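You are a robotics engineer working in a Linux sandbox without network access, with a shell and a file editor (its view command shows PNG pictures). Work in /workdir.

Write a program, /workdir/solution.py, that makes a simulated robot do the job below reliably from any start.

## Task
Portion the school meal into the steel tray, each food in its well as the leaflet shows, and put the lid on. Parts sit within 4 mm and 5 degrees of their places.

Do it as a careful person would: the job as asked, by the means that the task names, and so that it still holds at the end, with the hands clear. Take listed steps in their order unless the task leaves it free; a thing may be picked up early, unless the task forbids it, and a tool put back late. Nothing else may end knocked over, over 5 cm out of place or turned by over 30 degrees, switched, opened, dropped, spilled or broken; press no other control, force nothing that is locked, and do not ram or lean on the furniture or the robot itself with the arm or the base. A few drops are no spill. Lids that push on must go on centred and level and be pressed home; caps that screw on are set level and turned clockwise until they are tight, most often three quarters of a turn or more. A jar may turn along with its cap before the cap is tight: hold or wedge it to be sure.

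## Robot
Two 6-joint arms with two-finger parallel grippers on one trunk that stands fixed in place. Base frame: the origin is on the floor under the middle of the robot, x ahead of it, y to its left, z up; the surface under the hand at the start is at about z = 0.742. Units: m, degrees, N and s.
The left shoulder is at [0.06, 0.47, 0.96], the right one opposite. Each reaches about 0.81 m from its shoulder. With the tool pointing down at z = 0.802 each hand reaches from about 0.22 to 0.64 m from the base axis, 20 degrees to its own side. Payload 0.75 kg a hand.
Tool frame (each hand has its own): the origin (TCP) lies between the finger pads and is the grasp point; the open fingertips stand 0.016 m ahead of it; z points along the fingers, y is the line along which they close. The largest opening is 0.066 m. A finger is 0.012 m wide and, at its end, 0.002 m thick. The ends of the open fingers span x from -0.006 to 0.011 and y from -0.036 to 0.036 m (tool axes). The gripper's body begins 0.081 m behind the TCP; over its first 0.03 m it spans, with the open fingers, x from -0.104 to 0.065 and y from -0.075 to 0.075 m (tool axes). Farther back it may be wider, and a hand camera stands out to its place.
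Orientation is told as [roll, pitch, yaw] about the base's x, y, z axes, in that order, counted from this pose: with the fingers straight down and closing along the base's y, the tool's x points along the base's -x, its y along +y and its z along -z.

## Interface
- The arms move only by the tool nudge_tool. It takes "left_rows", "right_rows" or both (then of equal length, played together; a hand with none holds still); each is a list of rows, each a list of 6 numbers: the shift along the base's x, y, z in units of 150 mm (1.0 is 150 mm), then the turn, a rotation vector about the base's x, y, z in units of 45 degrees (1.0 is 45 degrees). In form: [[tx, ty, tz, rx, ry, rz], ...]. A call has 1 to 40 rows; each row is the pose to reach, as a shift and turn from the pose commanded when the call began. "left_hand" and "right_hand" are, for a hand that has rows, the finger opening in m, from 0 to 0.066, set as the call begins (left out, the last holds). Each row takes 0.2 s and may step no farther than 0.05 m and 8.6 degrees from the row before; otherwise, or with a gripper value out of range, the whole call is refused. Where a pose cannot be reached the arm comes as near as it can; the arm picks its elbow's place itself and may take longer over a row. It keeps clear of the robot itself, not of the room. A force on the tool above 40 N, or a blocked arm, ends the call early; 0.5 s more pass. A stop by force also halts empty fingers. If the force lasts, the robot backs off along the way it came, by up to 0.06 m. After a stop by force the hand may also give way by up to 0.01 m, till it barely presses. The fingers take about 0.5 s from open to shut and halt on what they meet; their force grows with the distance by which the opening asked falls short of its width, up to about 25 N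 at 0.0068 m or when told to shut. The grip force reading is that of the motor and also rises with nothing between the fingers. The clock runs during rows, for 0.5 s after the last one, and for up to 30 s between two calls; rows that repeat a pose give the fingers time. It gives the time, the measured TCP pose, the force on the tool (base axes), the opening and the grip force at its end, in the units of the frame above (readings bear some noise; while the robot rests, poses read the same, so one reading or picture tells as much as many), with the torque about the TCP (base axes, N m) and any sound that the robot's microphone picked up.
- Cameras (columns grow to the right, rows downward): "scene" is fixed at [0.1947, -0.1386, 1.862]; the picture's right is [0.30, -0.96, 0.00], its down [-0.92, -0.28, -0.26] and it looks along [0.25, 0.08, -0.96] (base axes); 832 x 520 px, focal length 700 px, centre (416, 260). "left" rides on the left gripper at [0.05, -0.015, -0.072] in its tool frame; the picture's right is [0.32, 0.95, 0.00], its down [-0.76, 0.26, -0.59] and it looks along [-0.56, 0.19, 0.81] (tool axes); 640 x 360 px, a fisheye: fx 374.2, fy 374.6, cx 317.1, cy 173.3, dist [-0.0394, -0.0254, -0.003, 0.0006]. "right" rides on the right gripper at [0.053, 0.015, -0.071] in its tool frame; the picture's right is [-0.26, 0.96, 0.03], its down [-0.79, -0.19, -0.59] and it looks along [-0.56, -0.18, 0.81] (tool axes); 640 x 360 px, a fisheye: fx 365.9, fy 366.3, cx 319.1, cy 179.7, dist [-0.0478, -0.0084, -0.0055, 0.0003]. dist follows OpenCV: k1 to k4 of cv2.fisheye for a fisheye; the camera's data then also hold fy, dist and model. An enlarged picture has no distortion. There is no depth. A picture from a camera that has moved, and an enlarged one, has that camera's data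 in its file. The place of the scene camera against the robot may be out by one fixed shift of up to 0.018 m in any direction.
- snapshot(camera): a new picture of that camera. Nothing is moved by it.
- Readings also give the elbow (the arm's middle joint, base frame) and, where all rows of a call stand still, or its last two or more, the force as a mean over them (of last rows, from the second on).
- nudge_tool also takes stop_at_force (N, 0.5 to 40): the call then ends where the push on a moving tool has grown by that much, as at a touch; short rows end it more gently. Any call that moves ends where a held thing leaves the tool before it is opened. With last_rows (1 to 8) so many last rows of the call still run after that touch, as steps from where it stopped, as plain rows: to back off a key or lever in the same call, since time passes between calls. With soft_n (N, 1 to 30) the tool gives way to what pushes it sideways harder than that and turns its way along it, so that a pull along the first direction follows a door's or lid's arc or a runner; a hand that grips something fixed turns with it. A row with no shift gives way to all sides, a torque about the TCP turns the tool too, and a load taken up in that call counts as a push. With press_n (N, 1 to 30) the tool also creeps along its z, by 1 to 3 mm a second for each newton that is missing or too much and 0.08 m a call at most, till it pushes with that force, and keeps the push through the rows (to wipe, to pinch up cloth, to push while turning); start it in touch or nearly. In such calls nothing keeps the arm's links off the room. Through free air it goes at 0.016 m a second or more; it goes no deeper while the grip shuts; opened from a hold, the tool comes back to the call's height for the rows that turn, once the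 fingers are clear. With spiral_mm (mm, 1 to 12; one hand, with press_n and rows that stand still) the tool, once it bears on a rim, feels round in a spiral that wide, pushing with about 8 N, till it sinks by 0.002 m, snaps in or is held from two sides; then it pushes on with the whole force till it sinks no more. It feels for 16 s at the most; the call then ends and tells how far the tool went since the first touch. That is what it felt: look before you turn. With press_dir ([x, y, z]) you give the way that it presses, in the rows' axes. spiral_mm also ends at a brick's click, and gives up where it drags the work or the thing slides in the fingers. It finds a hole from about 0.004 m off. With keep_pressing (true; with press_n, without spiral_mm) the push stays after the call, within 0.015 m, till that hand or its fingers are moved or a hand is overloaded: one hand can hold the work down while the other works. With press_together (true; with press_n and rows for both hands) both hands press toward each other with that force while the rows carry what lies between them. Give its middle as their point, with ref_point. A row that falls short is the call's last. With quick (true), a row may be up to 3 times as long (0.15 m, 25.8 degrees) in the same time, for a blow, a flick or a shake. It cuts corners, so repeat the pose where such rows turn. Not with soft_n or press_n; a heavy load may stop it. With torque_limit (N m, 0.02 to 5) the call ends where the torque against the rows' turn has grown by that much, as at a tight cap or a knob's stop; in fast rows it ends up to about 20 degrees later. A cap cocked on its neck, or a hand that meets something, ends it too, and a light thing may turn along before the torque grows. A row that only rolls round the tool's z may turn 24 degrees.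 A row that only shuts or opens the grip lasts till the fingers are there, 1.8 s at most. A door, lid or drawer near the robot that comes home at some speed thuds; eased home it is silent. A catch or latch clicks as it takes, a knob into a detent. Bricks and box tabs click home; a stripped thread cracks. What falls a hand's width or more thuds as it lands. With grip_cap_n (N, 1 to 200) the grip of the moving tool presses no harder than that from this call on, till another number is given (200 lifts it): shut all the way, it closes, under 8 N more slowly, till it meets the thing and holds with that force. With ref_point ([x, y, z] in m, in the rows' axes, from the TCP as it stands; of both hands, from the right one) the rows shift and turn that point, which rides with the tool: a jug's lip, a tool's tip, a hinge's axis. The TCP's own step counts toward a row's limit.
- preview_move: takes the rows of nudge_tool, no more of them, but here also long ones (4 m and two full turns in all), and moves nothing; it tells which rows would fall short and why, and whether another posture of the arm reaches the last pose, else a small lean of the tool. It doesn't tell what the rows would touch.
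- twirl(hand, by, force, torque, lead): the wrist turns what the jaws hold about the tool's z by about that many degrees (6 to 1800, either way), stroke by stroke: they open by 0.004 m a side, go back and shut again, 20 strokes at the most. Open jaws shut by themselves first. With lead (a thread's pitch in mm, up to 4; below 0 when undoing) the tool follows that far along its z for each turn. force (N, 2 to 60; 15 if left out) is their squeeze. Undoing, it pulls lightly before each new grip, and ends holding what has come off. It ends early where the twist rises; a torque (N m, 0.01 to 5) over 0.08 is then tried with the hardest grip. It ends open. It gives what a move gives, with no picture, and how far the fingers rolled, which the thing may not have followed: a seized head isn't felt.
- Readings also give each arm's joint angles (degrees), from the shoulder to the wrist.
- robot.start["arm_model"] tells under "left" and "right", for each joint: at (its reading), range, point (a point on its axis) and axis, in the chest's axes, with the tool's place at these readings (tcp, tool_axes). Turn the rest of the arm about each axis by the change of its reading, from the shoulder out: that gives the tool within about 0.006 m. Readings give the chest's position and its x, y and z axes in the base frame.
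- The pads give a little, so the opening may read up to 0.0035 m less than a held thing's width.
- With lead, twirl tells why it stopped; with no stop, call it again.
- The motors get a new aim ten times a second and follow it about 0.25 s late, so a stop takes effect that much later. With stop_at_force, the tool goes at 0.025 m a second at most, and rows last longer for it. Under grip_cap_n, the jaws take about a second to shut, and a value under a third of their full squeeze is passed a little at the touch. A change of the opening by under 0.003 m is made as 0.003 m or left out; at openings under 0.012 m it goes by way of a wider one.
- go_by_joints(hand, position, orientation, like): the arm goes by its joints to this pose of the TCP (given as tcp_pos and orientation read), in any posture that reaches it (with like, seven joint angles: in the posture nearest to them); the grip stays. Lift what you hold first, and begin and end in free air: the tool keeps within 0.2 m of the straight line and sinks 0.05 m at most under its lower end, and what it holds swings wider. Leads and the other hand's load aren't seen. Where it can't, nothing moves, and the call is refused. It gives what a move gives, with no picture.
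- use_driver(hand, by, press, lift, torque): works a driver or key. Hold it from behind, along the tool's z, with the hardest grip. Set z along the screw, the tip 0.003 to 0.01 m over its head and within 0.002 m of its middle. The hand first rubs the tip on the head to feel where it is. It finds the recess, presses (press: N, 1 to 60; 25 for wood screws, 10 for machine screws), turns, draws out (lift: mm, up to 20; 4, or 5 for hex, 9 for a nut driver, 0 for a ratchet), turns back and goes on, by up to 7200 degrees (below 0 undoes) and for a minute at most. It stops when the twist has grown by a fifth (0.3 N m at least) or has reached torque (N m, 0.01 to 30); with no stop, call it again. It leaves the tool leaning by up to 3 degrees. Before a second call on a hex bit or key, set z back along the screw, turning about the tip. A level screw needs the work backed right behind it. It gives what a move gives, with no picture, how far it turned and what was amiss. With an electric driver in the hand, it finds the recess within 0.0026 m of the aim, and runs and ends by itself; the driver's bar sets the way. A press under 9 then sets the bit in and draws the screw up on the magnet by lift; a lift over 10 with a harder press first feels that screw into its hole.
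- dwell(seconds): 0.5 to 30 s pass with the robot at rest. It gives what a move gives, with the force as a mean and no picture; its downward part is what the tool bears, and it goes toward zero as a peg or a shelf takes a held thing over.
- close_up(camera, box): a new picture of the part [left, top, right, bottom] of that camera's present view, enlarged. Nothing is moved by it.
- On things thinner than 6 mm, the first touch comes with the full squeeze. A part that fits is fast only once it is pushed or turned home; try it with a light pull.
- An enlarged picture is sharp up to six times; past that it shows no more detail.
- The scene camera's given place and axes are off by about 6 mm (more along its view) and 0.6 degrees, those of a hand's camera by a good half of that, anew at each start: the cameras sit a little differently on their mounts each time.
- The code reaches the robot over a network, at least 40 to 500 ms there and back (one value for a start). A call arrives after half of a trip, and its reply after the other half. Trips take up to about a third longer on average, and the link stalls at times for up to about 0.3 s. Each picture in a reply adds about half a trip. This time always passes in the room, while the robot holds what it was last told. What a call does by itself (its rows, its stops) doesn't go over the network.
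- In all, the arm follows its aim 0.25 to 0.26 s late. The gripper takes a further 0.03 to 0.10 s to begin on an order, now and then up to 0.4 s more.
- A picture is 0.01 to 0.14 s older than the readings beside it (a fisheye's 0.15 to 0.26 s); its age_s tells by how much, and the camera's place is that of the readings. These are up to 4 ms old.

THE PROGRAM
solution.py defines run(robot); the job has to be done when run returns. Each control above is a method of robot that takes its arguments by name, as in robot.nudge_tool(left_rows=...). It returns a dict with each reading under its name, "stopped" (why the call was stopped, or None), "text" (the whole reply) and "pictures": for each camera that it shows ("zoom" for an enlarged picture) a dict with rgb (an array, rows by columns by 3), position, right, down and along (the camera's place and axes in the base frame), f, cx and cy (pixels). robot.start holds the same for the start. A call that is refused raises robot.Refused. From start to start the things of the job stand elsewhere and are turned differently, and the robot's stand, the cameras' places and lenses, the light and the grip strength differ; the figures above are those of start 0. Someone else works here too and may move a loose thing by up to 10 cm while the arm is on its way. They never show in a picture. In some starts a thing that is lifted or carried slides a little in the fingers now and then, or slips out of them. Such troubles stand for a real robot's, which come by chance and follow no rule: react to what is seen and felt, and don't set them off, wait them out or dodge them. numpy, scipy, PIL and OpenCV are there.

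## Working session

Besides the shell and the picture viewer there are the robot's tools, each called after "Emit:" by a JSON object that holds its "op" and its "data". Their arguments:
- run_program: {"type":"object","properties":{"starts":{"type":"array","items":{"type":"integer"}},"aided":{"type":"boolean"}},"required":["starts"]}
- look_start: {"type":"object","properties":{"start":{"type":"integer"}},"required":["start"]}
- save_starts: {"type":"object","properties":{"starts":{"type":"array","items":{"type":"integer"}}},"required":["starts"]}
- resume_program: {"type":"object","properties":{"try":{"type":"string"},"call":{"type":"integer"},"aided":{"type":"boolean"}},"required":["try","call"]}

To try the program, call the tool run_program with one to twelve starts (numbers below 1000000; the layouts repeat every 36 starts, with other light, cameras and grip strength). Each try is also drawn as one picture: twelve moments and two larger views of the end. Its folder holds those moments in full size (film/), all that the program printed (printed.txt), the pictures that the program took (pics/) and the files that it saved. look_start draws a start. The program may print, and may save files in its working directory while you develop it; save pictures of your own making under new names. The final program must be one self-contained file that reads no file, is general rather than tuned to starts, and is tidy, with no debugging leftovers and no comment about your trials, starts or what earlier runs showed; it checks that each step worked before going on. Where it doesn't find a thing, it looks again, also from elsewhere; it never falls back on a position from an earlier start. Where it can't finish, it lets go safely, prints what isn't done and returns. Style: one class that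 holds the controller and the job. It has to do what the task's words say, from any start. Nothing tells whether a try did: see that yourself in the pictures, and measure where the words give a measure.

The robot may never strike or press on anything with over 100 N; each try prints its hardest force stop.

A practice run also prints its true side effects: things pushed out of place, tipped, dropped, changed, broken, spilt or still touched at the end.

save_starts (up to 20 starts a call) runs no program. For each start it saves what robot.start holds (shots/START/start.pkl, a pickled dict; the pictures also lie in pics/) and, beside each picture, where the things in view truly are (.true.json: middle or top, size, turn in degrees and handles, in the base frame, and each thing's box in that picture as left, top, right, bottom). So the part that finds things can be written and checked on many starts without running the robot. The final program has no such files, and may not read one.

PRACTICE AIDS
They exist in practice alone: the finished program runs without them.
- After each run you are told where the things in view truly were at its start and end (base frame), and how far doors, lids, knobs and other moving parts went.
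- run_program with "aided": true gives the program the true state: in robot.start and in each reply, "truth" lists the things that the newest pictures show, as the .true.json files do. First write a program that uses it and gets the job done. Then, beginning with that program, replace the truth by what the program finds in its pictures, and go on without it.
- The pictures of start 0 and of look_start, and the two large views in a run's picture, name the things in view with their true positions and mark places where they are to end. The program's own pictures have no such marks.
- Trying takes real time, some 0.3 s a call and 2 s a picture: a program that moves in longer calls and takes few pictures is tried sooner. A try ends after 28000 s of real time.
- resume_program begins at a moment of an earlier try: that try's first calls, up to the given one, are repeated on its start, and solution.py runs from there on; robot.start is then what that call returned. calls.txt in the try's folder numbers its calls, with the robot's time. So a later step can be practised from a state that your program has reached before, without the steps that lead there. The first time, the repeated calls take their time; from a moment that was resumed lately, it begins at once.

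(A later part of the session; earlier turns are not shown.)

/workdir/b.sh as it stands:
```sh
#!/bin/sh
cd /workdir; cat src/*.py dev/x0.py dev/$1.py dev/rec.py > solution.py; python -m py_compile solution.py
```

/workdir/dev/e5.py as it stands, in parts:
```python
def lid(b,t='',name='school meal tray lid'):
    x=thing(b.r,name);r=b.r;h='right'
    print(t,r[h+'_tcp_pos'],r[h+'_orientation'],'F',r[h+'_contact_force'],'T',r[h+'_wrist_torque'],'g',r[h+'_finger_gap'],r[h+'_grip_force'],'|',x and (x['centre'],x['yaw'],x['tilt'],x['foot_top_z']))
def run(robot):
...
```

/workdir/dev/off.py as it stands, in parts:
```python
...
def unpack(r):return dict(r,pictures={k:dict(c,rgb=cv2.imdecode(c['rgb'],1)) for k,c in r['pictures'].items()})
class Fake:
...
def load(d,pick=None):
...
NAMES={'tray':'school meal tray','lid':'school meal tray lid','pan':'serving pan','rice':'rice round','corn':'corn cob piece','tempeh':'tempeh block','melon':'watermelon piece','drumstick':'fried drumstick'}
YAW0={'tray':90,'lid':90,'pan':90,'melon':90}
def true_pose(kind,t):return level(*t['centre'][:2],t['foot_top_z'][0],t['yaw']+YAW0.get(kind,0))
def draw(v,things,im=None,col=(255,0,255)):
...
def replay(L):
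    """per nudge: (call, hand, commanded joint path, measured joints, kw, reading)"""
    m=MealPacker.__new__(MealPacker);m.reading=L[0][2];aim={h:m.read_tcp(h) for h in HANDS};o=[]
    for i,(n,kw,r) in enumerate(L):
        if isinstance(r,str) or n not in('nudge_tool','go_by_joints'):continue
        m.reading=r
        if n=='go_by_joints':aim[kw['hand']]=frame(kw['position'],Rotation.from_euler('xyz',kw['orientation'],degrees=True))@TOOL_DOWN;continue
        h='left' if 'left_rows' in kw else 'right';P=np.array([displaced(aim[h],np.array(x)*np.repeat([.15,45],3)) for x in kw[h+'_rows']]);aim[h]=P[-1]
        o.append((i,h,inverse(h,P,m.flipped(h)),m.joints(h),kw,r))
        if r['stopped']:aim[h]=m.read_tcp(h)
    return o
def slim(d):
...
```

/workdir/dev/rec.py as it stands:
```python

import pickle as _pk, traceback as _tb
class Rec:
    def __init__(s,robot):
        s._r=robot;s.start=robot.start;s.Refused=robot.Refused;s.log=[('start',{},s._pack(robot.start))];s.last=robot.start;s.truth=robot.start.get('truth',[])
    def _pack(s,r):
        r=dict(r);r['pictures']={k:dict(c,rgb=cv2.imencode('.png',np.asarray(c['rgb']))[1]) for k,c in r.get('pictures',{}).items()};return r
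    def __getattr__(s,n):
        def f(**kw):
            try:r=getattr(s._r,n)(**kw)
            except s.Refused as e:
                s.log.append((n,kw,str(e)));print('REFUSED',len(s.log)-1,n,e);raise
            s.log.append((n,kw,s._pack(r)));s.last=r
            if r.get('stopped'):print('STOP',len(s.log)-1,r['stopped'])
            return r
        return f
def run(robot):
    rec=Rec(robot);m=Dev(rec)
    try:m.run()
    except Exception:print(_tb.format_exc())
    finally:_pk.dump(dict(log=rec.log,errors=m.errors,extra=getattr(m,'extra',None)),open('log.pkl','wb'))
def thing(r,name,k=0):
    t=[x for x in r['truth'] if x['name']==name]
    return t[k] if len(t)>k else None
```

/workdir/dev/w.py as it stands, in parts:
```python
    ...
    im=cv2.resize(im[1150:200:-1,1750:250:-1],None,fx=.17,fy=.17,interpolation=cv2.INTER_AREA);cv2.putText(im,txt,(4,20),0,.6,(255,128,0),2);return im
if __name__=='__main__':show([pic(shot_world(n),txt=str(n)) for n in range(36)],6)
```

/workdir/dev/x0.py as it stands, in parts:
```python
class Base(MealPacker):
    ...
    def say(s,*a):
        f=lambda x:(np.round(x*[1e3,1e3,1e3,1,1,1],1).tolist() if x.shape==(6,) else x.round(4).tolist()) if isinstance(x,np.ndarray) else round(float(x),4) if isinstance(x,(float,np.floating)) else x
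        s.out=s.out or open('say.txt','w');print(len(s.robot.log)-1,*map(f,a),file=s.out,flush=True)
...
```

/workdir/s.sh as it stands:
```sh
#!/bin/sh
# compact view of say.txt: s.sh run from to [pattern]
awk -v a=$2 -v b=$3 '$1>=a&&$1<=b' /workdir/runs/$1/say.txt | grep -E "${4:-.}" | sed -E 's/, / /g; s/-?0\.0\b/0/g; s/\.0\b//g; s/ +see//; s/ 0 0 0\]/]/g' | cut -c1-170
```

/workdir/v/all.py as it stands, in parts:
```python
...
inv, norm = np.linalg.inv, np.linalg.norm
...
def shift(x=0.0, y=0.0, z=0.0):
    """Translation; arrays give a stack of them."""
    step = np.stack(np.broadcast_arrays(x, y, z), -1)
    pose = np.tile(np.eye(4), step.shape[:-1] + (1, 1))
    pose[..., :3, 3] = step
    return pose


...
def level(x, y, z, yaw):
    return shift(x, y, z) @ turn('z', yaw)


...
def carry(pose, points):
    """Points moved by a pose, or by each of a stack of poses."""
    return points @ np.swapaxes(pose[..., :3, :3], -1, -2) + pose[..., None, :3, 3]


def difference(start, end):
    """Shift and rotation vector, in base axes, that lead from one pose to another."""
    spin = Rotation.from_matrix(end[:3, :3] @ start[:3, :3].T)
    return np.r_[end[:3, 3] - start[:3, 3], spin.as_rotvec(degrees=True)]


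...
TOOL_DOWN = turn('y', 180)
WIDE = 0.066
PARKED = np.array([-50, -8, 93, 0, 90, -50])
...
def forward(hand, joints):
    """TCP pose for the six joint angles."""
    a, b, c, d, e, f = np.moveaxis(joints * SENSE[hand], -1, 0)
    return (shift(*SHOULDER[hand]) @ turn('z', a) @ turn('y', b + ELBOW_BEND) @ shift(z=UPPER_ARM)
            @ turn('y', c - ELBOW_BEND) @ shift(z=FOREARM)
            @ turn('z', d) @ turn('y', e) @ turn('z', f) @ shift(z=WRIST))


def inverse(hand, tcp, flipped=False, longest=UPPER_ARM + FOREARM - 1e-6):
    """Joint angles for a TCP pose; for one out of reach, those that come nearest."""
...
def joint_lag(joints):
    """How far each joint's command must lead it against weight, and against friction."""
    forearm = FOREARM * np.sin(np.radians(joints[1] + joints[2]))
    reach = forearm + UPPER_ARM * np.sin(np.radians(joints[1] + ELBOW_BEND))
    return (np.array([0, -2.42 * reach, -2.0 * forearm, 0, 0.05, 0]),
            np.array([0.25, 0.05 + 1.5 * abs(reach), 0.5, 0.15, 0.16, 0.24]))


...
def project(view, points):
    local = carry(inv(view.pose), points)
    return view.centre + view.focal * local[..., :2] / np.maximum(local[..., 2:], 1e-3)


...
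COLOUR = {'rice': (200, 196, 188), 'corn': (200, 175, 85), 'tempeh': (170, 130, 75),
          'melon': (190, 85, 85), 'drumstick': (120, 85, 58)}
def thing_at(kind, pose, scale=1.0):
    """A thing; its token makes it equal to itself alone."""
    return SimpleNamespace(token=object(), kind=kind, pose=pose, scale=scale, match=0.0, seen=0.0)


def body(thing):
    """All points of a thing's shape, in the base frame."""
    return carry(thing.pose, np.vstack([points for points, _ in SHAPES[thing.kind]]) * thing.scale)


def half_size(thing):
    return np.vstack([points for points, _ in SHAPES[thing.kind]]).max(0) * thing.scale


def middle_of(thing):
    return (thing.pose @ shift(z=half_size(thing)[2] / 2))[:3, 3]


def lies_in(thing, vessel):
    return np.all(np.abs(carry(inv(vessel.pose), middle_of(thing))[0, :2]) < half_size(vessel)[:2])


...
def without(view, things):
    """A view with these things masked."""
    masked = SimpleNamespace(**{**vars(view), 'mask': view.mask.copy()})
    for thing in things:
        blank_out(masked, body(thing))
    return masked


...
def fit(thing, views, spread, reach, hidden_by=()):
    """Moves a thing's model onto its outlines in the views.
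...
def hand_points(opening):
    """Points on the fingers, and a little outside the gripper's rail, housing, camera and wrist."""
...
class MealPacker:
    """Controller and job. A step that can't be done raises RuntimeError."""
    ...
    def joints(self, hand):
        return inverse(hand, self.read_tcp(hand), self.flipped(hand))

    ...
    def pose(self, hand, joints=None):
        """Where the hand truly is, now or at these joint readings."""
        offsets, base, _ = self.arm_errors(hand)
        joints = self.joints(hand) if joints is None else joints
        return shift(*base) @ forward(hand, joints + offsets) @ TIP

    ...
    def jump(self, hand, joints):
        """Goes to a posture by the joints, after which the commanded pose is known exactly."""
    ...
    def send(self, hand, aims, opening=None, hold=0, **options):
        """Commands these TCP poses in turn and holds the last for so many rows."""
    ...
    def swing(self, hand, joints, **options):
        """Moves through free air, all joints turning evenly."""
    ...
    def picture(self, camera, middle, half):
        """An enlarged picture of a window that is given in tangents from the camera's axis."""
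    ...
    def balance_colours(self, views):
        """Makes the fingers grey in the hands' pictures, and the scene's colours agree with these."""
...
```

```bash
cd /workdir && ls runs | tail -8; ./s.sh 022_start4 0 3000 'TROUBLE|==|slide|table|survey' | cut -c1-150 | head -70; cat dev/t12.py dev/t13.py dev/t20.py dev/t21.py
```

```text
020_start7
021_start14
021_start3
021_start7
022_start11
022_start14
022_start15
022_start4
65 table 0.7431 0.7422
65 survey
89 == rice right 0.5172 lean 6
119 == rice right 6.3406 lean 24
143 == rice left 12.6555 lean 0
164 == rice right 0.6435 lean 6
197 == corn left 13.544 lean 0
218 == corn right 1.5254 lean 6
245 == drumstick left 27.8095 lean 0
273 == drumstick right 15.5567 lean 0
302 == drumstick right 23.6424 lean 0
330 == drumstick right 23.647 lean 0
358 == drumstick right 23.6306 lean 0
383 == drumstick right 23.6423 lean 0
406 == melon left 13.449 lean 0
434 == melon right 0.9674 lean 6
462 == melon right 3.9615 lean 0
486 == melon right 0.9549 lean 0
512 == melon right 0.9684 lean 0
538 TROUBLE RuntimeError('the tray is no longer where it was') [('portion' 1646) ('serve' 1632) ('transfer' 1303) ('confirm' 1096)]
542 survey
566 == melon right 3.8267 lean 0
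601 == melon right 3.8143 lean 0
626 == melon right 3.8009 lean 0
654 TROUBLE RuntimeError('the tray is no longer where it was') [('portion' 1646) ('serve' 1632) ('transfer' 1293) ('carry_over' 1266) ('confirm' 1096)
658 survey
682 == tempeh left 20.9652 lean 0
705 == tempeh right 8.7356 lean 6
738 == tempeh left 13.0716 lean 0
764 == tempeh right 0.7393 lean 6
797 survey
820 == drumstick right 23.5738 lean 0
854 == drumstick right 23.5745 lean 0
from off import *
d=sys.argv[1];a,b=map(int,sys.argv[2:4])
L=pickle.load(open(d+'/log.pkl','rb'))['log']
for i in range(a,min(b,len(L))):
    n,kw,r=L[i]
    if isinstance(r,str):print(i,n,'REF',r);continue
    h='left' if 'left_rows' in kw or kw.get('hand')=='left' else 'right'
    if n=='close_up':print(i,n,kw);continue
    print(i,n,h,len(kw.get(h+'_rows',[])),np.array(r[h+'_joint angles'])[[0,1,3,4,5,6]],np.array(r[h+'_tcp_pos']),r['time_s'],r['stopped'], r['text'][:300].split('\n')[0] if len(sys.argv)>4 else '')
from off import *
m,C,L,X=loadx(sys.argv[1])
ims=[]
for c in map(int,sys.argv[4:]):
    im=C[c].rgb.clip(0,255).astype(np.uint8).copy();cv2.putText(im,str(c),(4,30),0,1,(255,255,0),2);ims.append(im)
show(ims,int(sys.argv[2]),int(sys.argv[3]))
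from off import *
R=replay(slim(sys.argv[1])['log']);a=list(map(int,sys.argv[2:]))
for lo,hi in zip(a[::2],a[1::2]):
    S=[x for x in R if lo<=x[0]<=hi];ref=S[-1][3]
    for i,h,P,q,kw,r in S:print(i,h[0],len(P),'cmd',(P[-1]-ref)[[0,1,2,4]],'q',(q-ref)[[0,1,2,4]],'lag',(P[-1]-q),'z',r[h+'_tcp_pos'][2],r[h+'_contact_force'][2])
    print(ref,joint_lag(ref))
from off import *
for d in sys.argv[1:]:
    R=replay(slim(d)['log']);print(d)
    for h in HANDS:
        S=[x for x in R if x[1]==h];rows={}
        for a,b in zip(S,S[1:]):
            sag,fr=joint_lag(b[3]);P=np.r_[a[2][-1:],b[2]];la,lb=a[2][-1]-a[3]-sag,b[2][-1]-b[3]-sag
            if np.abs(P-P[0]).max()<1e-6:k='shut' if b[4].get(h+'_hand')==0 else 'open';rows.setdefault(k,[]).append((b[3]-a[3])*np.sign(la))
            elif np.abs(b[3]-a[3]).max()<6:
                dq=b[3]-a[3];k='short' if len(P)<=4 else 'long';rows.setdefault(k+'+',[]).append(np.where(dq>.1,lb,np.nan));rows.setdefault(k+'-',[]).append(np.where(dq<-.1,lb,np.nan))
        for k in sorted(rows):print(' ',h[0],k.ljust(6),len(rows[k]),np.nanmean(rows[k],0),np.nanstd(rows[k],0))
```

```bash
cd /workdir && ./s.sh 022_start4 270 545 | cut -c1-140
```

```text
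273 drumstick m0.84 s1.00 [2.6 -2.9 0 0 0 -0.9] err [0.9 0.1 0.9 0 0 0.6]
273 == drumstick right 15.5567 lean 0
278 drumstick m0.79 s1.00 [0.3 0.5 -0.1] err [0.6 -0.4 1 0 0 0.6]
285 shut 0.0447 0.0437 3.7 [-0.9 0.5 0.2 -0.1 0.3 0]
286 drumstick m0.75 s0.79 [-0.5 -0.2 -0.1 0 0 0.3] err [0.8 0.2 1.2 0 0 0.2]
288 tray m0.65 s0.19 [-0.7 0.1 0] err [0.4 -0.8 0 0 0 0.5]
290 drumstick m0.87 s0.78 [-0.4 0.1 -0.2 -0.1 0 -0.2] err [-0.2 -0.6 3.2 0 0 0.7]
295 drumstick m0.65 s0.78 [-0.5 0.5 -0.3 0 0 0.2] err [1.1 -1.3 3 0 0 0.1]
296 down [0.2 1.3 0.4 0.3 -0.1 -0.1]
302 tray m0.80 s0.84 [1.6 -0.3 0 0 0 -0.3] err [0.1 0.6 0 0 0 -0.2]
302 drumstick m0.56 s2.00 [-1.4 -1.7 -0.1 0 0 -4.3] err [1.7 3 0.3 0 0 4.1]
302 == drumstick right 23.6424 lean 0
304 drumstick m0.71 s1.00 [0 0.2 -0.1 0 0 -0.7] err [1.7 2.8 0.3 0 0 4.8]
311 shut 0.0447 0.0444 4 [0.7 0.1 -1 0.1 -0.1 -0.1]
312 drumstick m0.52 s0.76 [-0.9 -0.6 0 0 0 -0.5] err [-0.1 3.4 0.4 0 0 1.3]
314 tray m0.55 s0.21 [0.2 1.3 0 0 0 -0.4] err [-0.1 -0.7 0 0 0 0.2]
316 drumstick m0.90 s0.74 [-1.3 3.4 -0.9 -0.5 -0.2 0.5] err [0.8 -0.2 2 0 0 0.5]
323 drumstick m0.60 s0.76 [0.3 -1 0 0 -0.1 0.5] err [0 1.4 1.5 1 0 0.3]
324 down [-0.3 -0.6 -1 -0.2 0 0.1]
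330 tray m0.79 s0.85 [1.9 1.1 0 0 0 -0.3] err [0.2 -0.4 0 0 0 0.1]
330 drumstick m0.66 s2.00 [-2.3 -3.5 -0.1 0 0 -2.9] err [1.2 1.3 0.3 0 0 3]
330 == drumstick right 23.647 lean 0
332 drumstick m0.67 s1.00 [-0.8 0.9 -0.1 0 0 0.8] err [2.1 0.4 0.4 0 0 2.2]
338 shut 0.0447 0.0442 4.5 [-1.7 -1.3 -1.1 -0.1 0.3 0.1]
339 drumstick m0.62 s0.76 [-0.8 -0.8 -0.1 0 0 -0.6] err [1.1 1.6 0.7 0 0 -1.2]
341 tray m0.57 s0.21 [-2.7 0 0 0 0 0.7] err [-0.1 -0.4 0 0 0 0.4]
343 drumstick m0.88 s0.76 [0.1 1.8 -1.2 -0.2 -0.1 -1.2] err [0.4 -0.2 2.2 0 0 0.1]
351 drumstick m0.68 s0.76 [-0.8 1.7 -0.9 -0.1 0 -0.1] err [1.9 -1.4 2.9 0 0 0.3]
352 down [0 1.4 1.1 0.2 -0.2 0.1]
358 tray m0.81 s0.85 [3.1 1.2 0 0 0 -0.3] err [-0.9 0.4 0 0 0 0.4]
358 drumstick m0.61 s2.00 [-2 -1.9 -0.1 0 0 -5.6] err [0.4 2.1 0.3 0 0 3.1]
358 == drumstick right 23.6306 lean 0
360 drumstick m0.71 s1.00 [-0.4 0.1 0 0 0 -1.2] err [0.8 2 0.4 0 0 4.3]
364 shut 0.0447 0.0439 5.4 [-1.4 -0.8 -0.7 -0.2 0.3 0]
365 drumstick m0.44 s0.76 [-1 -0.6 0 0 0 -0.5] err [-0.5 3 0.5 0 0 1.8]
367 tray m0.62 s0.19 [-2.6 0.5 0 0 0 0.3] err [0.6 -0.1 0 0 0 0.2]
369 drumstick m0.88 s0.74 [-1.1 2.6 -1.5 -0.3 -0.2 0.9] err [0.3 0.1 2 0 0 1.5]
376 drumstick m0.54 s0.76 [0.2 -0.4 -0.1 0 -0.1 0] err [0.2 0.5 2.5 0 0 1.3]
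377 down [1.1 1.2 3.2 0.2 -0.3 0.1]
383 tray m0.79 s0.85 [3.5 1.5 0 0 0 -1] err [-0.4 -0.1 0 0 0 0.5]
383 drumstick m0.65 s2.00 [-2.6 -2.5 -0.1 0 0 -1.6] err [1.2 2 0.4 0 0 4]
383 == drumstick right 23.6423 lean 0
385 drumstick m0.68 s1.00 [-0.5 0.6 0 0 0 1.2] err [1.7 1.4 0.4 0 0 2.9]
390 shut 0.0447 0.0444 3.1 [-0.7 -1.3 -0.1 -0.3 0.1 0]
391 drumstick m0.57 s0.76 [-1.1 -1 -0.1 0 0 -0.3] err [0.8 0.7 0.6 0 0 0.1]
393 tray m0.63 s0.19 [-1.5 0.8 0 0 0 0.2] err [0.1 -0.8 0 0 0 0.3]
395 drumstick m0.85 s0.79 [0.2 1.1 -1.3 -0.3 -0.1 -0.3] err [0.4 -0.1 2.7]
399 drumstick m0.74 s0.76 [-0.6 0.4 -0.2 0 0 0.2] err [1.8 -0.4 2.6 0 0 0.3]
400 down [-0.3 -0.4 -0.4 -0.3 0.2 -0.1]
406 tray m0.77 s0.86 [2.2 1.2 0 0 0 -0.5] err [-0.7 -0.3 0 0 0 -0.1]
406 drumstick m0.63 s2.00 [-1.9 -2.4 -0.2 0 0 -3.3] err [1.6 1.1 0.4 0 0 2.2]
406 == melon left 13.449 lean 0
411 melon m0.96 s1.00 [1.8 0.6 -0.7 0 0 0.3] err [-0.4 0 0.8 0 0 -0.1]
418 shut 0.0423 0.0414 3.7 [-2.6 2.3 -2.3 0.5 0.4 -0.1]
419 melon m0.86 s0.68 [-0.7 1.8 -0.3 0 0 -0.9] err [-0.5 -0.8 1.1 0 0 -0.2]
421 pan m1.00 s0.60 [0.3 0 0 0 0 -0.1] err [0.3 0.7 2.8 0 0 -0.2]
423 melon m0.99 s0.68 [0.5 -1.3 -1.7 -1.2 0.4 -0.5] err [0.3 0.7 1.9 0 0 0.2]
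429 melon m1.00 s0.68 [0.1 -0.2 -0.2 -0.4 0.1 -0.1] err [0.8 0.7 1.2 1 0 0.9]
430 down [-0.6 0.2 -0.2 0.1 0.1 -0.1]
434 melon m1.00 s1.00 [0.2 0.1 0.8 0 0 0.6] err [0 0.3 0.9 0 0 0.1]
434 == melon right 0.9674 lean 6
439 melon m0.98 s1.00 [0 -0.5 0.2 0 0 -0.2] err [0.1 0.8 0.6 0 0 0.4]
446 shut 0.0423 0.0416 3.6 [0.7 -1.1 1.2 0.2 -0.2 0.1]
447 melon m0.99 s0.80 [-0.4 0.8 -0.1] err [0.6 0.9 1.1 0 0 0.3]
449 tray m0.59 s0.83 [-2.4 1.3 0 0 0 -0.1] err [1.7 -1.6 0]
451 melon m0.82 s0.80 [0.3 -1.7 -2.5 -0.8 0.1 0.4] err [-0.3 0.6 4.5 4 0 -0.3]
455 melon m0.36 s0.83 [0.9 -4.8 0 -0.2 -0.1 -0.6] err [-1.1 4.8 4.5 3 0 0.6]
456 down [1.6 0.4 0.2]
462 tray m0.80 s0.84 [0.3 -0.6 0 0 0 0.1] err [-1 0.3 0 0 0 -0.2]
462 melon m0.53 s2.00 [-1 3.6 -0.6 0 0 -1.1] err [1.2 -4.5 1.5 0 0 1]
462 == melon right 3.9615 lean 0
465 melon m0.74 s1.00 [2.8 2.6 0.4 0 0 1.5] err [-1.6 -7 1.1 0 0 -0.5]
471 shut 0.0423 0.0398 2.8 [-0.4 0.7 -0.4 0.2 0 0]
472 melon m0.66 s0.69 [0.8 0.5 0 0 0 -0.2] err [0 -7.5 1.6 0 0 2.7]
474 tray m0.67 s0.84 [-1.9 0.4 0 0 0 0.1] err [0.9 0 0 0 0 -0.3]
476 melon m0.91 s0.68 [1.7 -6.5 -1.3 -0.5 -0.3 4.3] err [-2.1 -1.5 2.6 1 0 -1.5]
479 melon m0.73 s0.70 [0.2 3.7 -1.2 0.2 0.6 -1.6] err [-2.2 -4.5 3.5 1 0 0.5]
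480 down [0 1.5 0.7 0.2 0 -0.2]
486 tray m0.80 s0.75 [-0.8 1.5 0 0 0 -0.1] err [-0.1 -1.1 0]
486 melon m0.56 s2.00 [0.3 5.2 0 0 0 0.9] err [-1.2 -6.5 1 0 0 -1.9]
486 == melon right 0.9549 lean 0
488 melon m0.78 s1.00 [0.6 0.9 0.2 0 0 -1.4] err [-1.8 -7.3 0.8 0 0 -0.6]
494 shut 0.0423 0.0398 3.7 [-0.8 -0.8 -1.3 -0.4 0.4 0]
495 melon m0.79 s0.71 [2.1 1.1 -0.1 0 0 2.6] err [-0.5 -8.3 0.8 0 0 -1.2]
497 tray m0.64 s0.83 [-2.3 0.4 0 0 0 -0.2] err [2.2 -1.5 0 0 0 0.2]
499 melon m0.94 s0.68 [0.2 -6.9 -1.7 -0.5 -0.4 0.4] err [-2.6 -0.8 2.4 0 0 -1.4]
505 melon m0.73 s0.70 [0.2 5 -0.1 -0.2 0.3 -0.8] err [-1.3 -6.7 2.4 1 0 -1.3]
506 down [-0.4 0.5 0 0 -0.2 0.1]
512 tray m0.79 s0.76 [-0.4 0.1 0 0 0 -0.4] err [-0.8 -1.2 0 0 0 0.4]
512 melon m0.61 s2.00 [-0.2 5.7 0 0 0 -0.9] err [-1.8 -6.6 1 0 0 -0.7]
512 == melon right 0.9684 lean 0
514 melon m0.78 s1.00 [0 0.6 0.2 0 0 -0.3] err [-1.8 -7.2 0.8 0 0 -0.4]
519 shut 0.0423 0.04 3.5 [-1.7 0.2 -2.9 0.1 0.4 0.1]
520 melon m0.82 s0.70 [2.2 1.8 -0.3 0 0 3.2] err [-1.6 -7.7 1.1 0 0 -1.5]
522 tray m0.63 s0.83 [-3.8 1 0 0 0 -0.2] err [2 -1.3 0 0 0 0.6]
524 melon m0.63 s0.71 [1.6 1.9 1.4 -0.2 0.5 -1.3] err [-3.7 -12.5 -2.9 3 0 -2.4]
531 melon m0.53 s0.70 [0.7 -1 1.3 -0.5 0.4 -1.1] err [-3.7 -12.3 -3.5 4 0 -1.5]
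532 down [1.8 -0.3 2.2 -0.1 -0.3 0.1]
538 tray m0.82 s0.84 [-4.8 -3.7 0 0 0 -1.9] err [-1 -0.6 0 0 0 0.2]
538 TROUBLE RuntimeError('the tray is no longer where it was') [('portion' 1646) ('serve' 1632) ('transfer' 1303) ('confirm' 1096)]
542 survey
```

```bash
cd /workdir/dev && cat t15.py && python t15.py runs/022_start4 4 301 302 304 312 455 462 465 472 2>&1 | tail -3
```

```text
from off import *
m,C,L,X=loadx(sys.argv[1])
cs=list(map(int,sys.argv[3:]))
ims=[crop(C[c],middle_of(b),.05,260) for c,a,b in X if c in cs and a.kind in COLOUR]
show(ims,int(sys.argv[2]))
```

View /workdir/v/a.png

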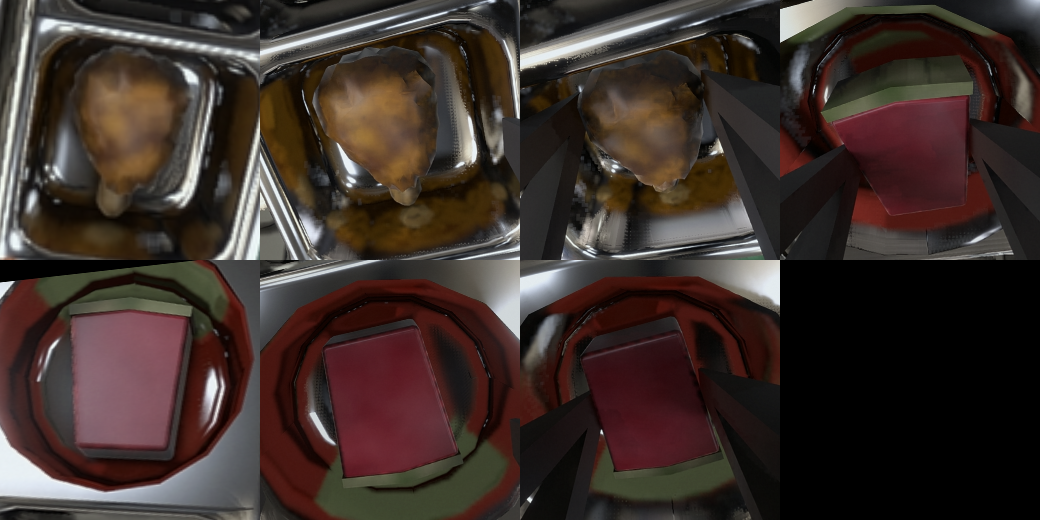

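```bash
cd /workdir && ls -la runs/*/log.pkl | awk '{print $5/1e6, $9}' | tail -22
cat > dev/mk.py <<'E'
"""benchmark samples: crops of hand views round each food with its true pose in the calibrated frame"""
from off import *
for d in sys.argv[1:]:
    D=pickle.load(open(d+'/log.pkl','rb'));L=D['log']
    f=Fake();f.start=unpack(L[0][2]);m=MealPacker(f);m.say=m.note=lambda *a:None;m.errors=D['errors']
    X=[(c,SimpleNamespace(**a),SimpleNamespace(**b)) for c,a,b in D['extra']]
    def views(sel):
        for i,(n,kw,r) in enumerate(L):
            if isinstance(r,str):continue
            if 'left_tcp_pos' in r:m.reading=r
            if n=='close_up' and sel(i):
                f.next=unpack(r);v=m.picture(kw['camera'],(0,0.1),1);v.call=i;v.truth=r.get('truth');yield v
    cal=[i for i,e in enumerate(L) if e[0]=='close_up'][:24]
    m.balance_colours(list(views(lambda i:i in cal)))
    c,_,tray=[x for x in X if x[1].kind=='tray'][0];sc=tray.scale
    def tp(kind,x):return level(*x['centre'],x['yaw']+YAW0.get(kind,0))@shift(z=-half_size(thing_at(kind,np.eye(4),sc))[2]/2)
    T=[x for x in L[c][2]['truth'] if x['name']==NAMES['tray']][0];G=shift(*(tray.pose-tp('tray',T))[:3,3])
    S=[]
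    for v in views(lambda i:i>c):
        if v.camera=='scene':continue
        tr=[x for x in v.truth if x['name']==NAMES['tray']]
        if tr:tray=thing_at('tray',G@tp('tray',tr[0]),sc)
        foods=[(thing_at(k,G@tp(k,x),sc),x) for k in COLOUR for x in v.truth if x['name']==NAMES[k]]
        for t,x in foods:
            px=project(v,body(t));c0=px.mean(0);H,W=v.mask.shape
            if x['tilt']>2 or px.min()<0 or px[:,0].max()>W or px[:,1].max()>H:continue
            if any(lies_in(o,t) and o.pose[2,3]>t.pose[2,3]+.005 for o,_ in foods):continue
            rel=carry(inv(v.hand_pose),middle_of(t)[None])[0];held=norm(rel)<.03
            z=t.pose[2,3]-tray.pose[2,3]
            where=('tray' if lies_in(t,tray) else 'pan')+('' if z<.03 else '_air')+('_held' if held else '_near' if norm(rel)<.13 else '_far')
            r=int(np.abs(px-c0).max()*1.9)+8;x0,y0=np.maximum(c0.astype(int)-r,0);sl=np.s_[y0:int(c0[1])+r,x0:int(c0[0])+r]
            eye=v.pose[:3,3];w=without(v,[o for o,_ in foods if norm(middle_of(o)-middle_of(t))>.03 and norm(middle_of(o)-eye)<norm(middle_of(t)-eye)])
            S.append(dict(run=d[5:],call=v.call,where=where,thing=dict(kind=t.kind,pose=t.pose,scale=sc),tray=tray.pose,raw=cv2.imencode('.png',v.raw[sl])[1],mask=cv2.imencode('.png',w.mask[sl])[1],gain=m.gain[v.camera],pose=v.pose,focal=v.focal,centre=v.centre-[x0,y0],hand_pose=v.hand_pose,camera=v.camera))
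    # thin out
    rng=np.random.default_rng(0);out=[]
    for key in {(s['where'],s['thing']['kind']) for s in S}:
        g=[s for s in S if (s['where'],s['thing']['kind'])==key];out+=[g[i] for i in rng.permutation(len(g))[:10]]
    pickle.dump(out,open('v/bench_%s.pkl'%d[5:],'wb'));print(d,len(S),len(out),G[:3,3]*1e3)
    del D,L
E
cd dev; for r in 022_start4 022_start15 022_start11; do python mk.py runs/$r 2>&1 | tail -3; done
```

```text
22.7548 runs/016_start51/log.pkl
25.2145 runs/016_start52/log.pkl
24.2235 runs/016_start53/log.pkl
22.1588 runs/016_start58/log.pkl
22.1303 runs/016_start61/log.pkl
22.991 runs/016_start62/log.pkl
23.4077 runs/016_start65/log.pkl
22.3449 runs/016_start68/log.pkl
23.8711 runs/016_start74/log.pkl
24.9289 runs/016_start86/log.pkl
68.4412 runs/017_start1/log.pkl
1.37407 runs/018_start14/log.pkl
1.55254 runs/019_start14/log.pkl
31.424 runs/020_start3/log.pkl
34.9917 runs/020_start7/log.pkl
32.1369 runs/021_start14/log.pkl
31.9816 runs/021_start3/log.pkl
32.5105 runs/021_start7/log.pkl
179.843 runs/022_start11/log.pkl
16.7144 runs/022_start14/log.pkl
387.149 runs/022_start15/log.pkl
176.532 runs/022_start4/log.pkl
runs/022_start4 628 245 [-3.4   2.15 -1.74]
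runs/022_start15 1552 313 [ 3.5  -1.55 -1.86]
runs/022_start11 630 148 [ 2.9  -1.19 -4.85]
```

```bash
cd /workdir/dev && cat >> off.py <<'E'
def lazy(d):
    """(m, L, X, view(call)) without decoding all pictures"""
    D=pickle.load(open(d+'/log.pkl','rb'));L=D['log']
    f=Fake();f.start=unpack(L[0][2]);m=MealPacker(f);m.say=m.note=lambda *a:None;m.errors=D['errors']
    X=[(c,SimpleNamespace(**a),SimpleNamespace(**b)) for c,a,b in D.get('extra') or []]
    def view(i):
        m.reading=next(e[2] for e in L[i::-1] if not isinstance(e[2],str) and 'left_tcp_pos' in e[2])
        f.next=unpack(L[i][2]);v=m.picture(L[i][1]['camera'],(0,0.1),1);v.call=i;v.truth=L[i][2].get('truth');return v
    m.pics=[i for i,e in enumerate(L) if e[0]=='close_up']
    m.balance_colours([view(i) for i in m.pics[:24]])
    return m,L,X,view
def tthing(v,kind,sc):
    return [thing_at(kind,level(*x['centre'],x['yaw']+YAW0.get(kind,0))@shift(z=-half_size(thing_at(kind,np.eye(4),sc))[2]/2),sc) for x in v.truth if x['name']==NAMES[kind]]
E
cat > t22.py <<'E'
from off import *
for d in sys.argv[1:]:
    m,L,X,view=lazy(d);c,_,tray=[x for x in X if x[1].kind=='tray'][0]
    T=[x for x in L[c][2]['truth'] if x['name']==NAMES['tray']][0];print(d,'scale',tray.scale,T['size'],T['foot_top_z'],'used z',tray.pose[2,3])
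    for i in range(40,70):
        n,kw,r=L[i]
        if n=='nudge_tool':
            h='left' if 'left_rows' in kw else 'right';m.reading=r;z=carry(m.pose(h),hand_points(WIDE))[:,2].min()
            if z<.76:print('  ',i,h,round(z,4),r[h+'_contact_force'])
    V=[v for v in map(view,[i for i in m.pics if c-8<i<c+130]) if v.camera=='right' and tthing(v,'tray',1)]
    t=tray
    for k in range(2):t=fit(t,V,(.003,.003,.005,0,0,1,.02),.005)
    print('all',len(V),t.pose[2,3],t.scale,t.match)
    print([(round(v.pose[2,3]-.785,2),round(fit(t,[v],(.003,.003,.005,0,0,1,0),.004).pose[2,3],4)) for v in V][:12].__repr__().replace('np.float64',''))
    del L,m,view
E
python t22.py runs/022_start4 runs/022_start11 runs/022_start15
```

```text
runs/022_start4 scale 0.9944226659516086 [0.208, 0.286, 0.045] [0.746, 0.791] used z 0.7431390836020022
   53 right 0.7526 [-4.5, -3.3, 2.4]
   54 right 0.7431 [-9.0, -8.2, 24.3]
   59 left 0.7433 [-4.6, 10.6, 1.5]
   60 left 0.754 [-0.3, -0.1, -3.0]
   61 left 0.75 [0.3, -0.7, 1.7]
   62 left 0.7422 [-2.0, 4.1, 8.1]
all 23 0.7391023174248575 1.002970519107073 0.7753671562082777
[((0.34), (0.7389)), ((0.34), (0.7388)), ((0.1), (0.7391)), ((0.06), (0.7391)), ((0.1), (0.7397)), ((0.1), (0.7392)), ((0.06), (0.7393)), ((0.11), (0.739)), ((0.28), (0.7394)), ((0.08), (0.7391)), ((0.03), (0.7391)), ((0.09), (0.7392))]
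runs/022_start11 scale 0.9941826675094746 [0.207, 0.284, 0.045] [0.745, 0.79] used z 0.7400362645346583
   53 right 0.755 [-0.2, -1.9, 1.5]
   54 right 0.74 [1.1, -1.6, 14.5]
   55 right 0.74 [-8.5, -8.1, 28.5]
   60 left 0.7539 [-6.8, 5.1, 2.1]
   61 left 0.7532 [7.3, -6.9, -3.3]
   62 left 0.7533 [8.6, -5.8, -3.2]
   63 left 0.7532 [0.3, -0.4, -3.3]
   64 left 0.7467 [-13.9, 13.8, 10.7]
all 21 0.7404548676578109 0.9911528917678896 0.7590158409167509
[((0.34), (0.7401)), ((0.34), (0.7401)), ((0.1), (0.7403)), ((0.06), (0.7402)), ((0.12), (0.7414)), ((0.12), (0.7401)), ((0.07), (0.7406)), ((0.12), (0.7401)), ((0.29), (0.7402)), ((0.1), (0.7404)), ((0.06), (0.74)), ((0.12), (0.7416))]
runs/022_start15 scale 1.0361572578394775 [0.216, 0.296, 0.046] [0.745, 0.791] used z 0.7420493790905803
   53 right 0.7548 [1.7, 2.0, 2.2]
   54 right 0.742 [-8.9, -9.3, 8.1]
   59 left 0.7546 [-8.4, 9.4, 2.3]
   60 left 0.7482 [-12.5, 17.4, 14.8]
all 15 0.7405563085091926 1.0361364401909108 0.2551398719245029
[((0.33), (0.7405)), ((0.33), (0.7405)), ((0.34), (0.7385)), ((0.34), (0.74)), ((0.37), (0.7398)), ((0.37), (0.7418)), ((0.34), (0.74)), ((0.34), (0.7392)), ((0.12), (0.7406)), ((0.08), (0.7406)), ((0.14), (0.7421)), ((0.14), (0.7437))]
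```

```bash
cd /workdir
cat > dev/x6.py <<'E'

class Dev(Base):
    def run(s):
        h='right';q=inverse(h,level(.45,-.2,.9,30)@TOOL_DOWN)
        s.jump('left',s.joints('left'));s.swing('left',PARKED);s.jump(h,s.joints(h));s.swing(h,q,hold=2)
        c=q+joint_lag(q)[0]
        seq=[0]*4+list(np.r_[0:1.6:.15,1.5:-1.6:-.15,-1.5:0.01:.15])+[0]*3+[3,3,3,0,0,0,-3,-3,-3,0,0,0]
        for d in seq:
            s.send(h,[forward(h,c+d)],hold=1);print('%5.2f'%d,*['%5.2f'%x for x in s.joints(h)-q],s.reading[h+'_contact_force'])
E
./b.sh x6
```

```text
(no output)
```

Emit:
{"op": "run_program", "data": {"starts": [4], "aided": true}}

```text
start 4: the program ran to its end; ended at 72 s after 66 calls; force stops 0; side effects: none; picture: runs/023_start4/film.png
truly, at the start (base frame, m): school meal tray middle [0.499, -0.202, 0.768], turned 16.0 degrees; rice round middle [0.392, 0.105, 0.769], turned 165.0 degrees; rice round middle [0.274, 0.242, 0.769], turned -49.0 degrees; rice round middle [0.326, 0.064, 0.769], turned 67.0 degrees; tempeh block middle [0.348, 0.233, 0.759], turned -116.0 degrees; tempeh block middle [0.388, 0.176, 0.759], turned 103.0 degrees; fried drumstick middle [0.46, 0.241, 0.765], turned 61.0 degrees; corn cob piece middle [0.299, 0.165, 0.768], turned -46.0 degrees; watermelon piece middle [0.501, 0.174, 0.762], turned -109.0 degrees; school meal tray lid middle [0.579, -0.515, 0.801], turned -57.0 degrees; serving pan middle [0.387, 0.176, 0.758], turned -73.0 degrees; serving glove box middle [0.703, 0.345, 0.852], turned 46.0 degrees; leaflet middle [0.748, -0.061, 0.889], turned -76.0 degrees
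truly, at the end (base frame, m): school meal tray middle [0.499, -0.202, 0.768], turned 16.0 degrees; rice round middle [0.392, 0.105, 0.769], turned 165.0 degrees; rice round middle [0.274, 0.242, 0.769], turned -49.0 degrees; rice round middle [0.326, 0.064, 0.769], turned 67.0 degrees; tempeh block middle [0.348, 0.233, 0.759], turned -116.0 degrees; tempeh block middle [0.388, 0.176, 0.759], turned 103.0 degrees; fried drumstick middle [0.46, 0.241, 0.765], turned 61.0 degrees; corn cob piece middle [0.299, 0.165, 0.768], turned -46.0 degrees; watermelon piece middle [0.501, 0.174, 0.762], turned -109.0 degrees; school meal tray lid middle [0.579, -0.515, 0.801], turned -57.0 degrees; leaflet middle [0.748, -0.061, 0.889], turned -76.0 degrees; lid stand middle [0.586, -0.502, 0.773], turned -86.0 degrees; serving pan middle [0.387, 0.176, 0.758], turned -73.0 degrees
-2.9, -1.1]
 0.75  0.95  0.77  1.01  0.70  0.67  1.12 [0.4, 1.5, -1.4]
 0.60  0.95  0.73  1.05  0.48  0.69  1.09 [-3.8, -0.9, -2.9]
 0.45  0.65  0.78  0.57  0.54  0.82  0.68 [0.2, 0.4, -2.3]
 0.30  0.67  0.75  0.65  0.27  0.19  0.68 [0.5, 0.9, -2.5]
 0.15  0.51  0.72  0.62  0.04  0.15  0.69 [-0.4, 0.5, -3.6]
 0.00  0.29  0.64  0.42 -0.00  0.05  0.49 [0.2, 2.0, -3.5]
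-0.15  0.10  0.59  0.17  0.06 -0.06  0.18 [0.8, 2.0, -3.6]
-0.30  0.07  0.50 -0.24 -0.29  0.06  0.27 [0.5, 0.5, -4.1]
-0.45 -0.25  0.35 -0.30 -0.45 -0.31  0.00 [2.7, 2.7, -1.7]
-0.60 -0.38  0.11 -0.33 -0.47 -0.46 -0.62 [1.4, 1.8, -3.6]
-0.75 -0.45 -0.14 -0.70 -0.64 -0.73 -0.73 [5.0, 3.5, -0.7]
-0.90 -0.64 -0.25 -0.78 -0.87 -0.83 -0.94 [4.7, 3.6, -2.6]
-1.05 -0.72 -0.21 -0.99 -1.07 -0.64 -0.95 [1.2, 1.4, -2.4]
-1.20 -1.09 -0.39 -0.96 -0.97 -0.81 -1.35 [-0.4, 1.2, -2.6]
-1.35 -1.10 -0.71 -0.96 -1.23 -1.17 -1.27 [0.4, 0.9, -4.3]
-1.50 -1.24 -0.98 -1.09 -1.39 -1.77 -1.35 [3.0, 2.0, -2.7]
-1.50 -1.24 -0.98 -1.09 -1.39 -1.77 -1.35 [3.7, 3.2, -2.8]
-1.35 -1.24 -0.97 -1.11 -1.49 -1.65 -1.31 [5.5, 4.1, -1.3]
-1.20 -1.24 -0.95 -1.12 -1.36 -1.37 -1.36 [3.3, 1.8, -1.0]
-1.05 -1.28 -0.94 -0.93 -1.12 -0.97 -1.39 [-1.3, -0.2, -2.6]
-0.90 -1.27 -0.94 -0.93 -1.01 -0.98 -1.43 [2.6, 0.5, -0.1]
-0.75 -1.10 -0.93 -0.97 -0.91 -0.85 -1.29 [3.9, 1.6, 0.4]
-0.60 -0.95 -0.92 -0.57 -0.69 -0.87 -0.82 [3.6, 1.6, 1.6]
-0.45 -0.75 -0.94 -0.43 -0.66 -0.39 -0.52 [-1.4, -0.9, -0.3]
-0.30 -0.54 -0.92 -0.33 -0.54 -0.22 -0.36 [-1.9, -2.5, 0.5]
-0.15 -0.52 -0.77 -0.13 -0.17  0.11 -0.36 [-4.1, -4.3, -0.1]
-0.00 -0.31 -0.79  0.01 -0.20 -0.31 -0.14 [3.3, 0.4, 2.4]
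 0.00 -0.31 -0.79  0.01 -0.20 -0.31 -0.14 [1.3, 0.4, 2.6]
 0.00 -0.30 -0.80  0.04 -0.20 -0.32 -0.13 [1.8, -0.4, 1.9]
 0.00 -0.30 -0.80  0.04 -0.20 -0.32 -0.13 [2.0, 0.5, 1.5]
 3.00  2.80  2.33  2.32  2.88  3.16  2.83 [1.4, 0.2, 1.7]
 3.00  2.80  2.30  2.36  2.88  3.14  2.83 [0.3, -0.6, 2.1]
 3.00  2.80  2.30  2.36  2.88  3.14  2.83 [0.5, 0.7, 2.6]
 0.00  0.13  0.94  0.15  0.34  0.28  0.12 [0.1, 1.3, -2.8]
 0.00  0.19  0.89  0.01  0.10  0.20  0.06 [-0.4, 0.0, -4.0]
 0.00  0.19  0.89  0.01  0.10  0.20  0.06 [-0.5, -0.4, -2.9]
-3.00 -2.75 -1.92 -3.28 -2.83 -2.24 -2.62 [0.7, 0.2, -3.5]
-3.00 -2.75 -1.92 -3.28 -2.83 -2.24 -2.62 [0.1, 0.7, -3.7]
-3.00 -2.75 -1.92 -3.29 -2.83 -2.22 -2.62 [1.2, 0.5, -2.6]
 0.00 -0.18 -0.41 -0.72 -0.06  0.34 -0.36 [-1.5, -1.7, 1.1]
 0.00 -0.18 -0.39 -0.76 -0.05  0.55 -0.36 [-2.0, -1.4, 0.8]
 0.00 -0.18 -0.39 -0.76 -0.05  0.55 -0.36 [-2.5, -2.1, 0.9]
```

```bash
cd /workdir && cat > dev/x6.py <<'E'

class Dev(Base):
    def run(s):
        np.set_printoptions(precision=2,suppress=True,linewidth=170)
        h='right';q=inverse(h,level(.45,-.2,.95,30)@TOOL_DOWN)
        s.jump('left',s.joints('left'));s.swing('left',PARKED);s.jump(h,s.joints(h));s.swing(h,q,hold=2)
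        u=np.array([1,1,-1,1,1,1])
        for name,steps in [('.003',[.003]),('.01',[.01]),('.03',[.03]),('.1',[.1]),('.5',[.5]),('ease',[.5,.1,.02,.005]),('slow5',[.03]*5)]:
            c=q+joint_lag(q)[0]-3*u
            s.send(h,[forward(h,c-3*u),forward(h,c)],hold=1);R=[]
            for k in range(22):
                path=c+np.cumsum(steps)[:,None]*u;c=path[-1]
                s.send(h,forward(h,path),hold=1);R.append(c-s.joints(h)-joint_lag(s.joints(h))[0])
            R=np.array(R);s.say(name,'mean',str(R[2:].mean(0)),'sd',str(R[2:].std(0)),'dsd',str(np.diff(R,axis=0).std(0)));s.say('   ',str(R[:12,2]))
E
./b.sh x6
```

```text
(no output)
```

Emit:
{"op": "run_program", "data": {"starts": [4], "aided": true}}

```text
start 4: the program ran to its end; ended at 210 s after 165 calls; force stops 0; side effects: none; picture: runs/024_start4/film.png
truly, at the start (base frame, m): school meal tray middle [0.499, -0.202, 0.768], turned 16.0 degrees; rice round middle [0.392, 0.105, 0.769], turned 165.0 degrees; rice round middle [0.274, 0.242, 0.769], turned -49.0 degrees; rice round middle [0.326, 0.064, 0.769], turned 67.0 degrees; tempeh block middle [0.348, 0.233, 0.759], turned -116.0 degrees; tempeh block middle [0.388, 0.176, 0.759], turned 103.0 degrees; fried drumstick middle [0.46, 0.241, 0.765], turned 61.0 degrees; corn cob piece middle [0.299, 0.165, 0.768], turned -46.0 degrees; watermelon piece middle [0.501, 0.174, 0.762], turned -109.0 degrees; school meal tray lid middle [0.579, -0.515, 0.801], turned -57.0 degrees; serving pan middle [0.387, 0.176, 0.758], turned -73.0 degrees; serving glove box middle [0.703, 0.345, 0.852], turned 46.0 degrees; leaflet middle [0.748, -0.061, 0.889], turned -76.0 degrees
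truly, at the end (base frame, m): school meal tray middle [0.499, -0.202, 0.768], turned 16.0 degrees; rice round middle [0.392, 0.105, 0.769], turned 165.0 degrees; rice round middle [0.274, 0.242, 0.769], turned -49.0 degrees; rice round middle [0.326, 0.064, 0.769], turned 67.0 degrees; tempeh block middle [0.348, 0.233, 0.759], turned -116.0 degrees; tempeh block middle [0.388, 0.176, 0.759], turned 103.0 degrees; fried drumstick middle [0.46, 0.241, 0.765], turned 61.0 degrees; corn cob piece middle [0.299, 0.165, 0.768], turned -46.0 degrees; watermelon piece middle [0.501, 0.174, 0.762], turned -109.0 degrees; school meal tray lid middle [0.579, -0.515, 0.801], turned -57.0 degrees; leaflet middle [0.748, -0.061, 0.889], turned -76.0 degrees; lid stand middle [0.586, -0.502, 0.773], turned -86.0 degrees; serving pan middle [0.387, 0.176, 0.758], turned -73.0 degrees
```

```bash
cd /workdir && cat runs/024_start4/say.txt
```

```text
27 .003 mean [-0.03  1.01 -0.7   0.29  0.02 -0.02] sd [0.02 0.02 0.02 0.02 0.02 0.02] dsd [0. 0. 0. 0. 0. 0.]
27     [-0.67 -0.67 -0.67 -0.68 -0.68 -0.68 -0.69 -0.69 -0.69 -0.69 -0.7  -0.7 ]
50 .01 mean [ 0.22  0.96 -0.69  0.24  0.18  0.31] sd [0.05 0.04 0.05 0.06 0.11 0.05] dsd [0.02 0.05 0.07 0.04 0.08 0.04]
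50     [-0.94 -0.7  -0.71 -0.72 -0.73 -0.74 -0.75 -0.61 -0.68 -0.69 -0.7  -0.71]
73 .03 mean [ 0.25  1.12 -0.9   0.32  0.2   0.35] sd [0.05 0.1  0.16 0.08 0.16 0.16] dsd [0.04 0.1  0.15 0.06 0.16 0.11]
73     [-1.03 -0.95 -0.95 -0.83 -0.86 -0.86 -0.78 -0.81 -0.78 -0.81 -0.84 -0.84]
96 .1 mean [ 0.24  1.22 -0.93  0.41  0.    0.27] sd [0.06 0.1  0.14 0.12 0.11 0.09] dsd [0.06 0.1  0.12 0.16 0.12 0.07]
96     [-0.9  -0.87 -0.81 -0.79 -0.95 -0.92 -0.84 -0.98 -1.01 -1.11 -0.79 -0.92]
119 .5 mean [ 0.23  1.31 -1.03  0.39  0.08  0.24] sd [0.07 0.12 0.21 0.13 0.21 0.14] dsd [0.09 0.13 0.26 0.13 0.26 0.25]
119     [-0.95 -1.14 -0.75 -1.01 -0.95 -0.67 -1.3  -0.91 -0.99 -1.23 -0.96 -0.78]
142 ease mean [ 0.27  1.34 -1.1   0.4   0.17  0.25] sd [0.05 0.12 0.15 0.1  0.15 0.17] dsd [0.06 0.16 0.23 0.14 0.21 0.21]
142     [-1.07 -0.94 -1.22 -0.94 -0.97 -1.02 -0.85 -1.11 -1.06 -1.32 -1.14 -1.16]
165 slow5 mean [ 0.29  1.25 -0.97  0.34  0.12  0.14] sd [0.06 0.09 0.17 0.14 0.15 0.16] dsd [0.06 0.13 0.15 0.17 0.19 0.15]
165     [-0.37 -0.45 -0.52 -0.8  -0.85 -1.06 -1.08 -0.78 -0.81 -0.82 -0.96 -0.94]
```

```bash
cd /workdir/dev && cat > t23.py <<'E'
from off import *
def jac(h,q):
    P=forward(h,q);J=np.array([difference(P,forward(h,q+.01*e))/.01 for e in np.eye(6)]).T;J[:3]*=180/np.pi;return J
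def data(d,h):
    S=[x for x in replay(slim(d)['log']) if x[1]==h and not x[5]['stopped']]
    q=np.array([x[3] for x in S]);lag=np.array([x[2][-1]-x[3] for x in S])
    tau=np.array([jac(h,x[3]).T@np.r_[x[5][h+'_contact_force'],x[5][h+'_wrist_torque']] for x in S])
    ok=np.abs(lag).max(1)<4
    return [s for s,o in zip(S,ok) if o],q[ok],lag[ok],tau[ok]
if __name__=='__main__':
  for d,h in [('runs/023_start4','right'),('runs/024_start4','right'),('runs/022_start4','right')]:
    S,q,lag,tau=data(d,h);lag=lag-np.array([joint_lag(a)[0] for a in q])
    A=np.c_[lag,np.ones(len(q))];K=np.linalg.lstsq(A,tau,rcond=None)[0]
    print(d,len(S),'tau mean',tau.mean(0),'sd',tau.std(0),'res',(tau-A@K).std(0));print(K.T)
E
python t23.py
```

```text
runs/023_start4 63 tau mean [ 0.01  0.13 -0.    0.01 -0.05  0.01] sd [0.28 1.1  0.95 0.17 0.52 0.08] res [0.21 0.31 0.48 0.09 0.26 0.03]
[[-0.75  0.19 -0.33 -0.66 -0.19  0.14  0.02]
 [-0.46 -0.88 -1.75  0.78 -1.7   0.42  0.15]
 [-0.7   0.75 -3.42  1.02 -4.6   1.26 -0.33]
 [-0.34  0.03 -0.13 -0.29 -0.09 -0.1   0.  ]
 [-0.24  0.94 -1.74  0.25 -2.61  0.67 -0.29]
 [-0.07 -0.01  0.   -0.18  0.   -0.13  0.01]]
runs/024_start4 162 tau mean [-0.14  0.59  2.23 -0.13  1.44 -0.09] sd [0.27 0.31 0.46 0.1  0.25 0.03] res [0.25 0.28 0.37 0.1  0.2  0.03]
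[[ 0.02  0.6   0.21 -0.11  0.32 -0.34 -0.58]
 [-0.66 -0.62 -1.11 -0.71 -0.71  0.23  0.72]
 [-1.46 -1.6  -2.58 -1.31 -1.61  0.49  2.59]
 [ 0.02 -0.09  0.03 -0.01  0.11 -0.16  0.03]
 [-0.71 -0.71 -1.36 -0.62 -0.84  0.22  1.45]
 [ 0.05  0.01  0.   -0.08 -0.02 -0.04 -0.07]]
runs/022_start4 544 tau mean [ 0.03  0.01  0.02 -0.    0.04  0.  ] sd [0.4  1.41 1.82 0.19 1.33 0.08] res [0.35 0.89 0.98 0.15 0.74 0.05]
[[-0.71  0.02 -0.05  0.08 -0.19  0.12  0.  ]
 [ 0.31 -1.03 -2.15 -0.21 -1.06 -0.36  0.08]
 [ 0.36  0.63 -3.27 -0.44 -3.05 -0.22 -0.36]
 [-0.22 -0.02  0.07 -0.39  0.12 -0.15  0.02]
 [ 0.21  0.98 -1.68 -0.74 -1.89 -0.09 -0.27]
 [-0.01 -0.   -0.   -0.08 -0.02 -0.19  0.  ]]
```

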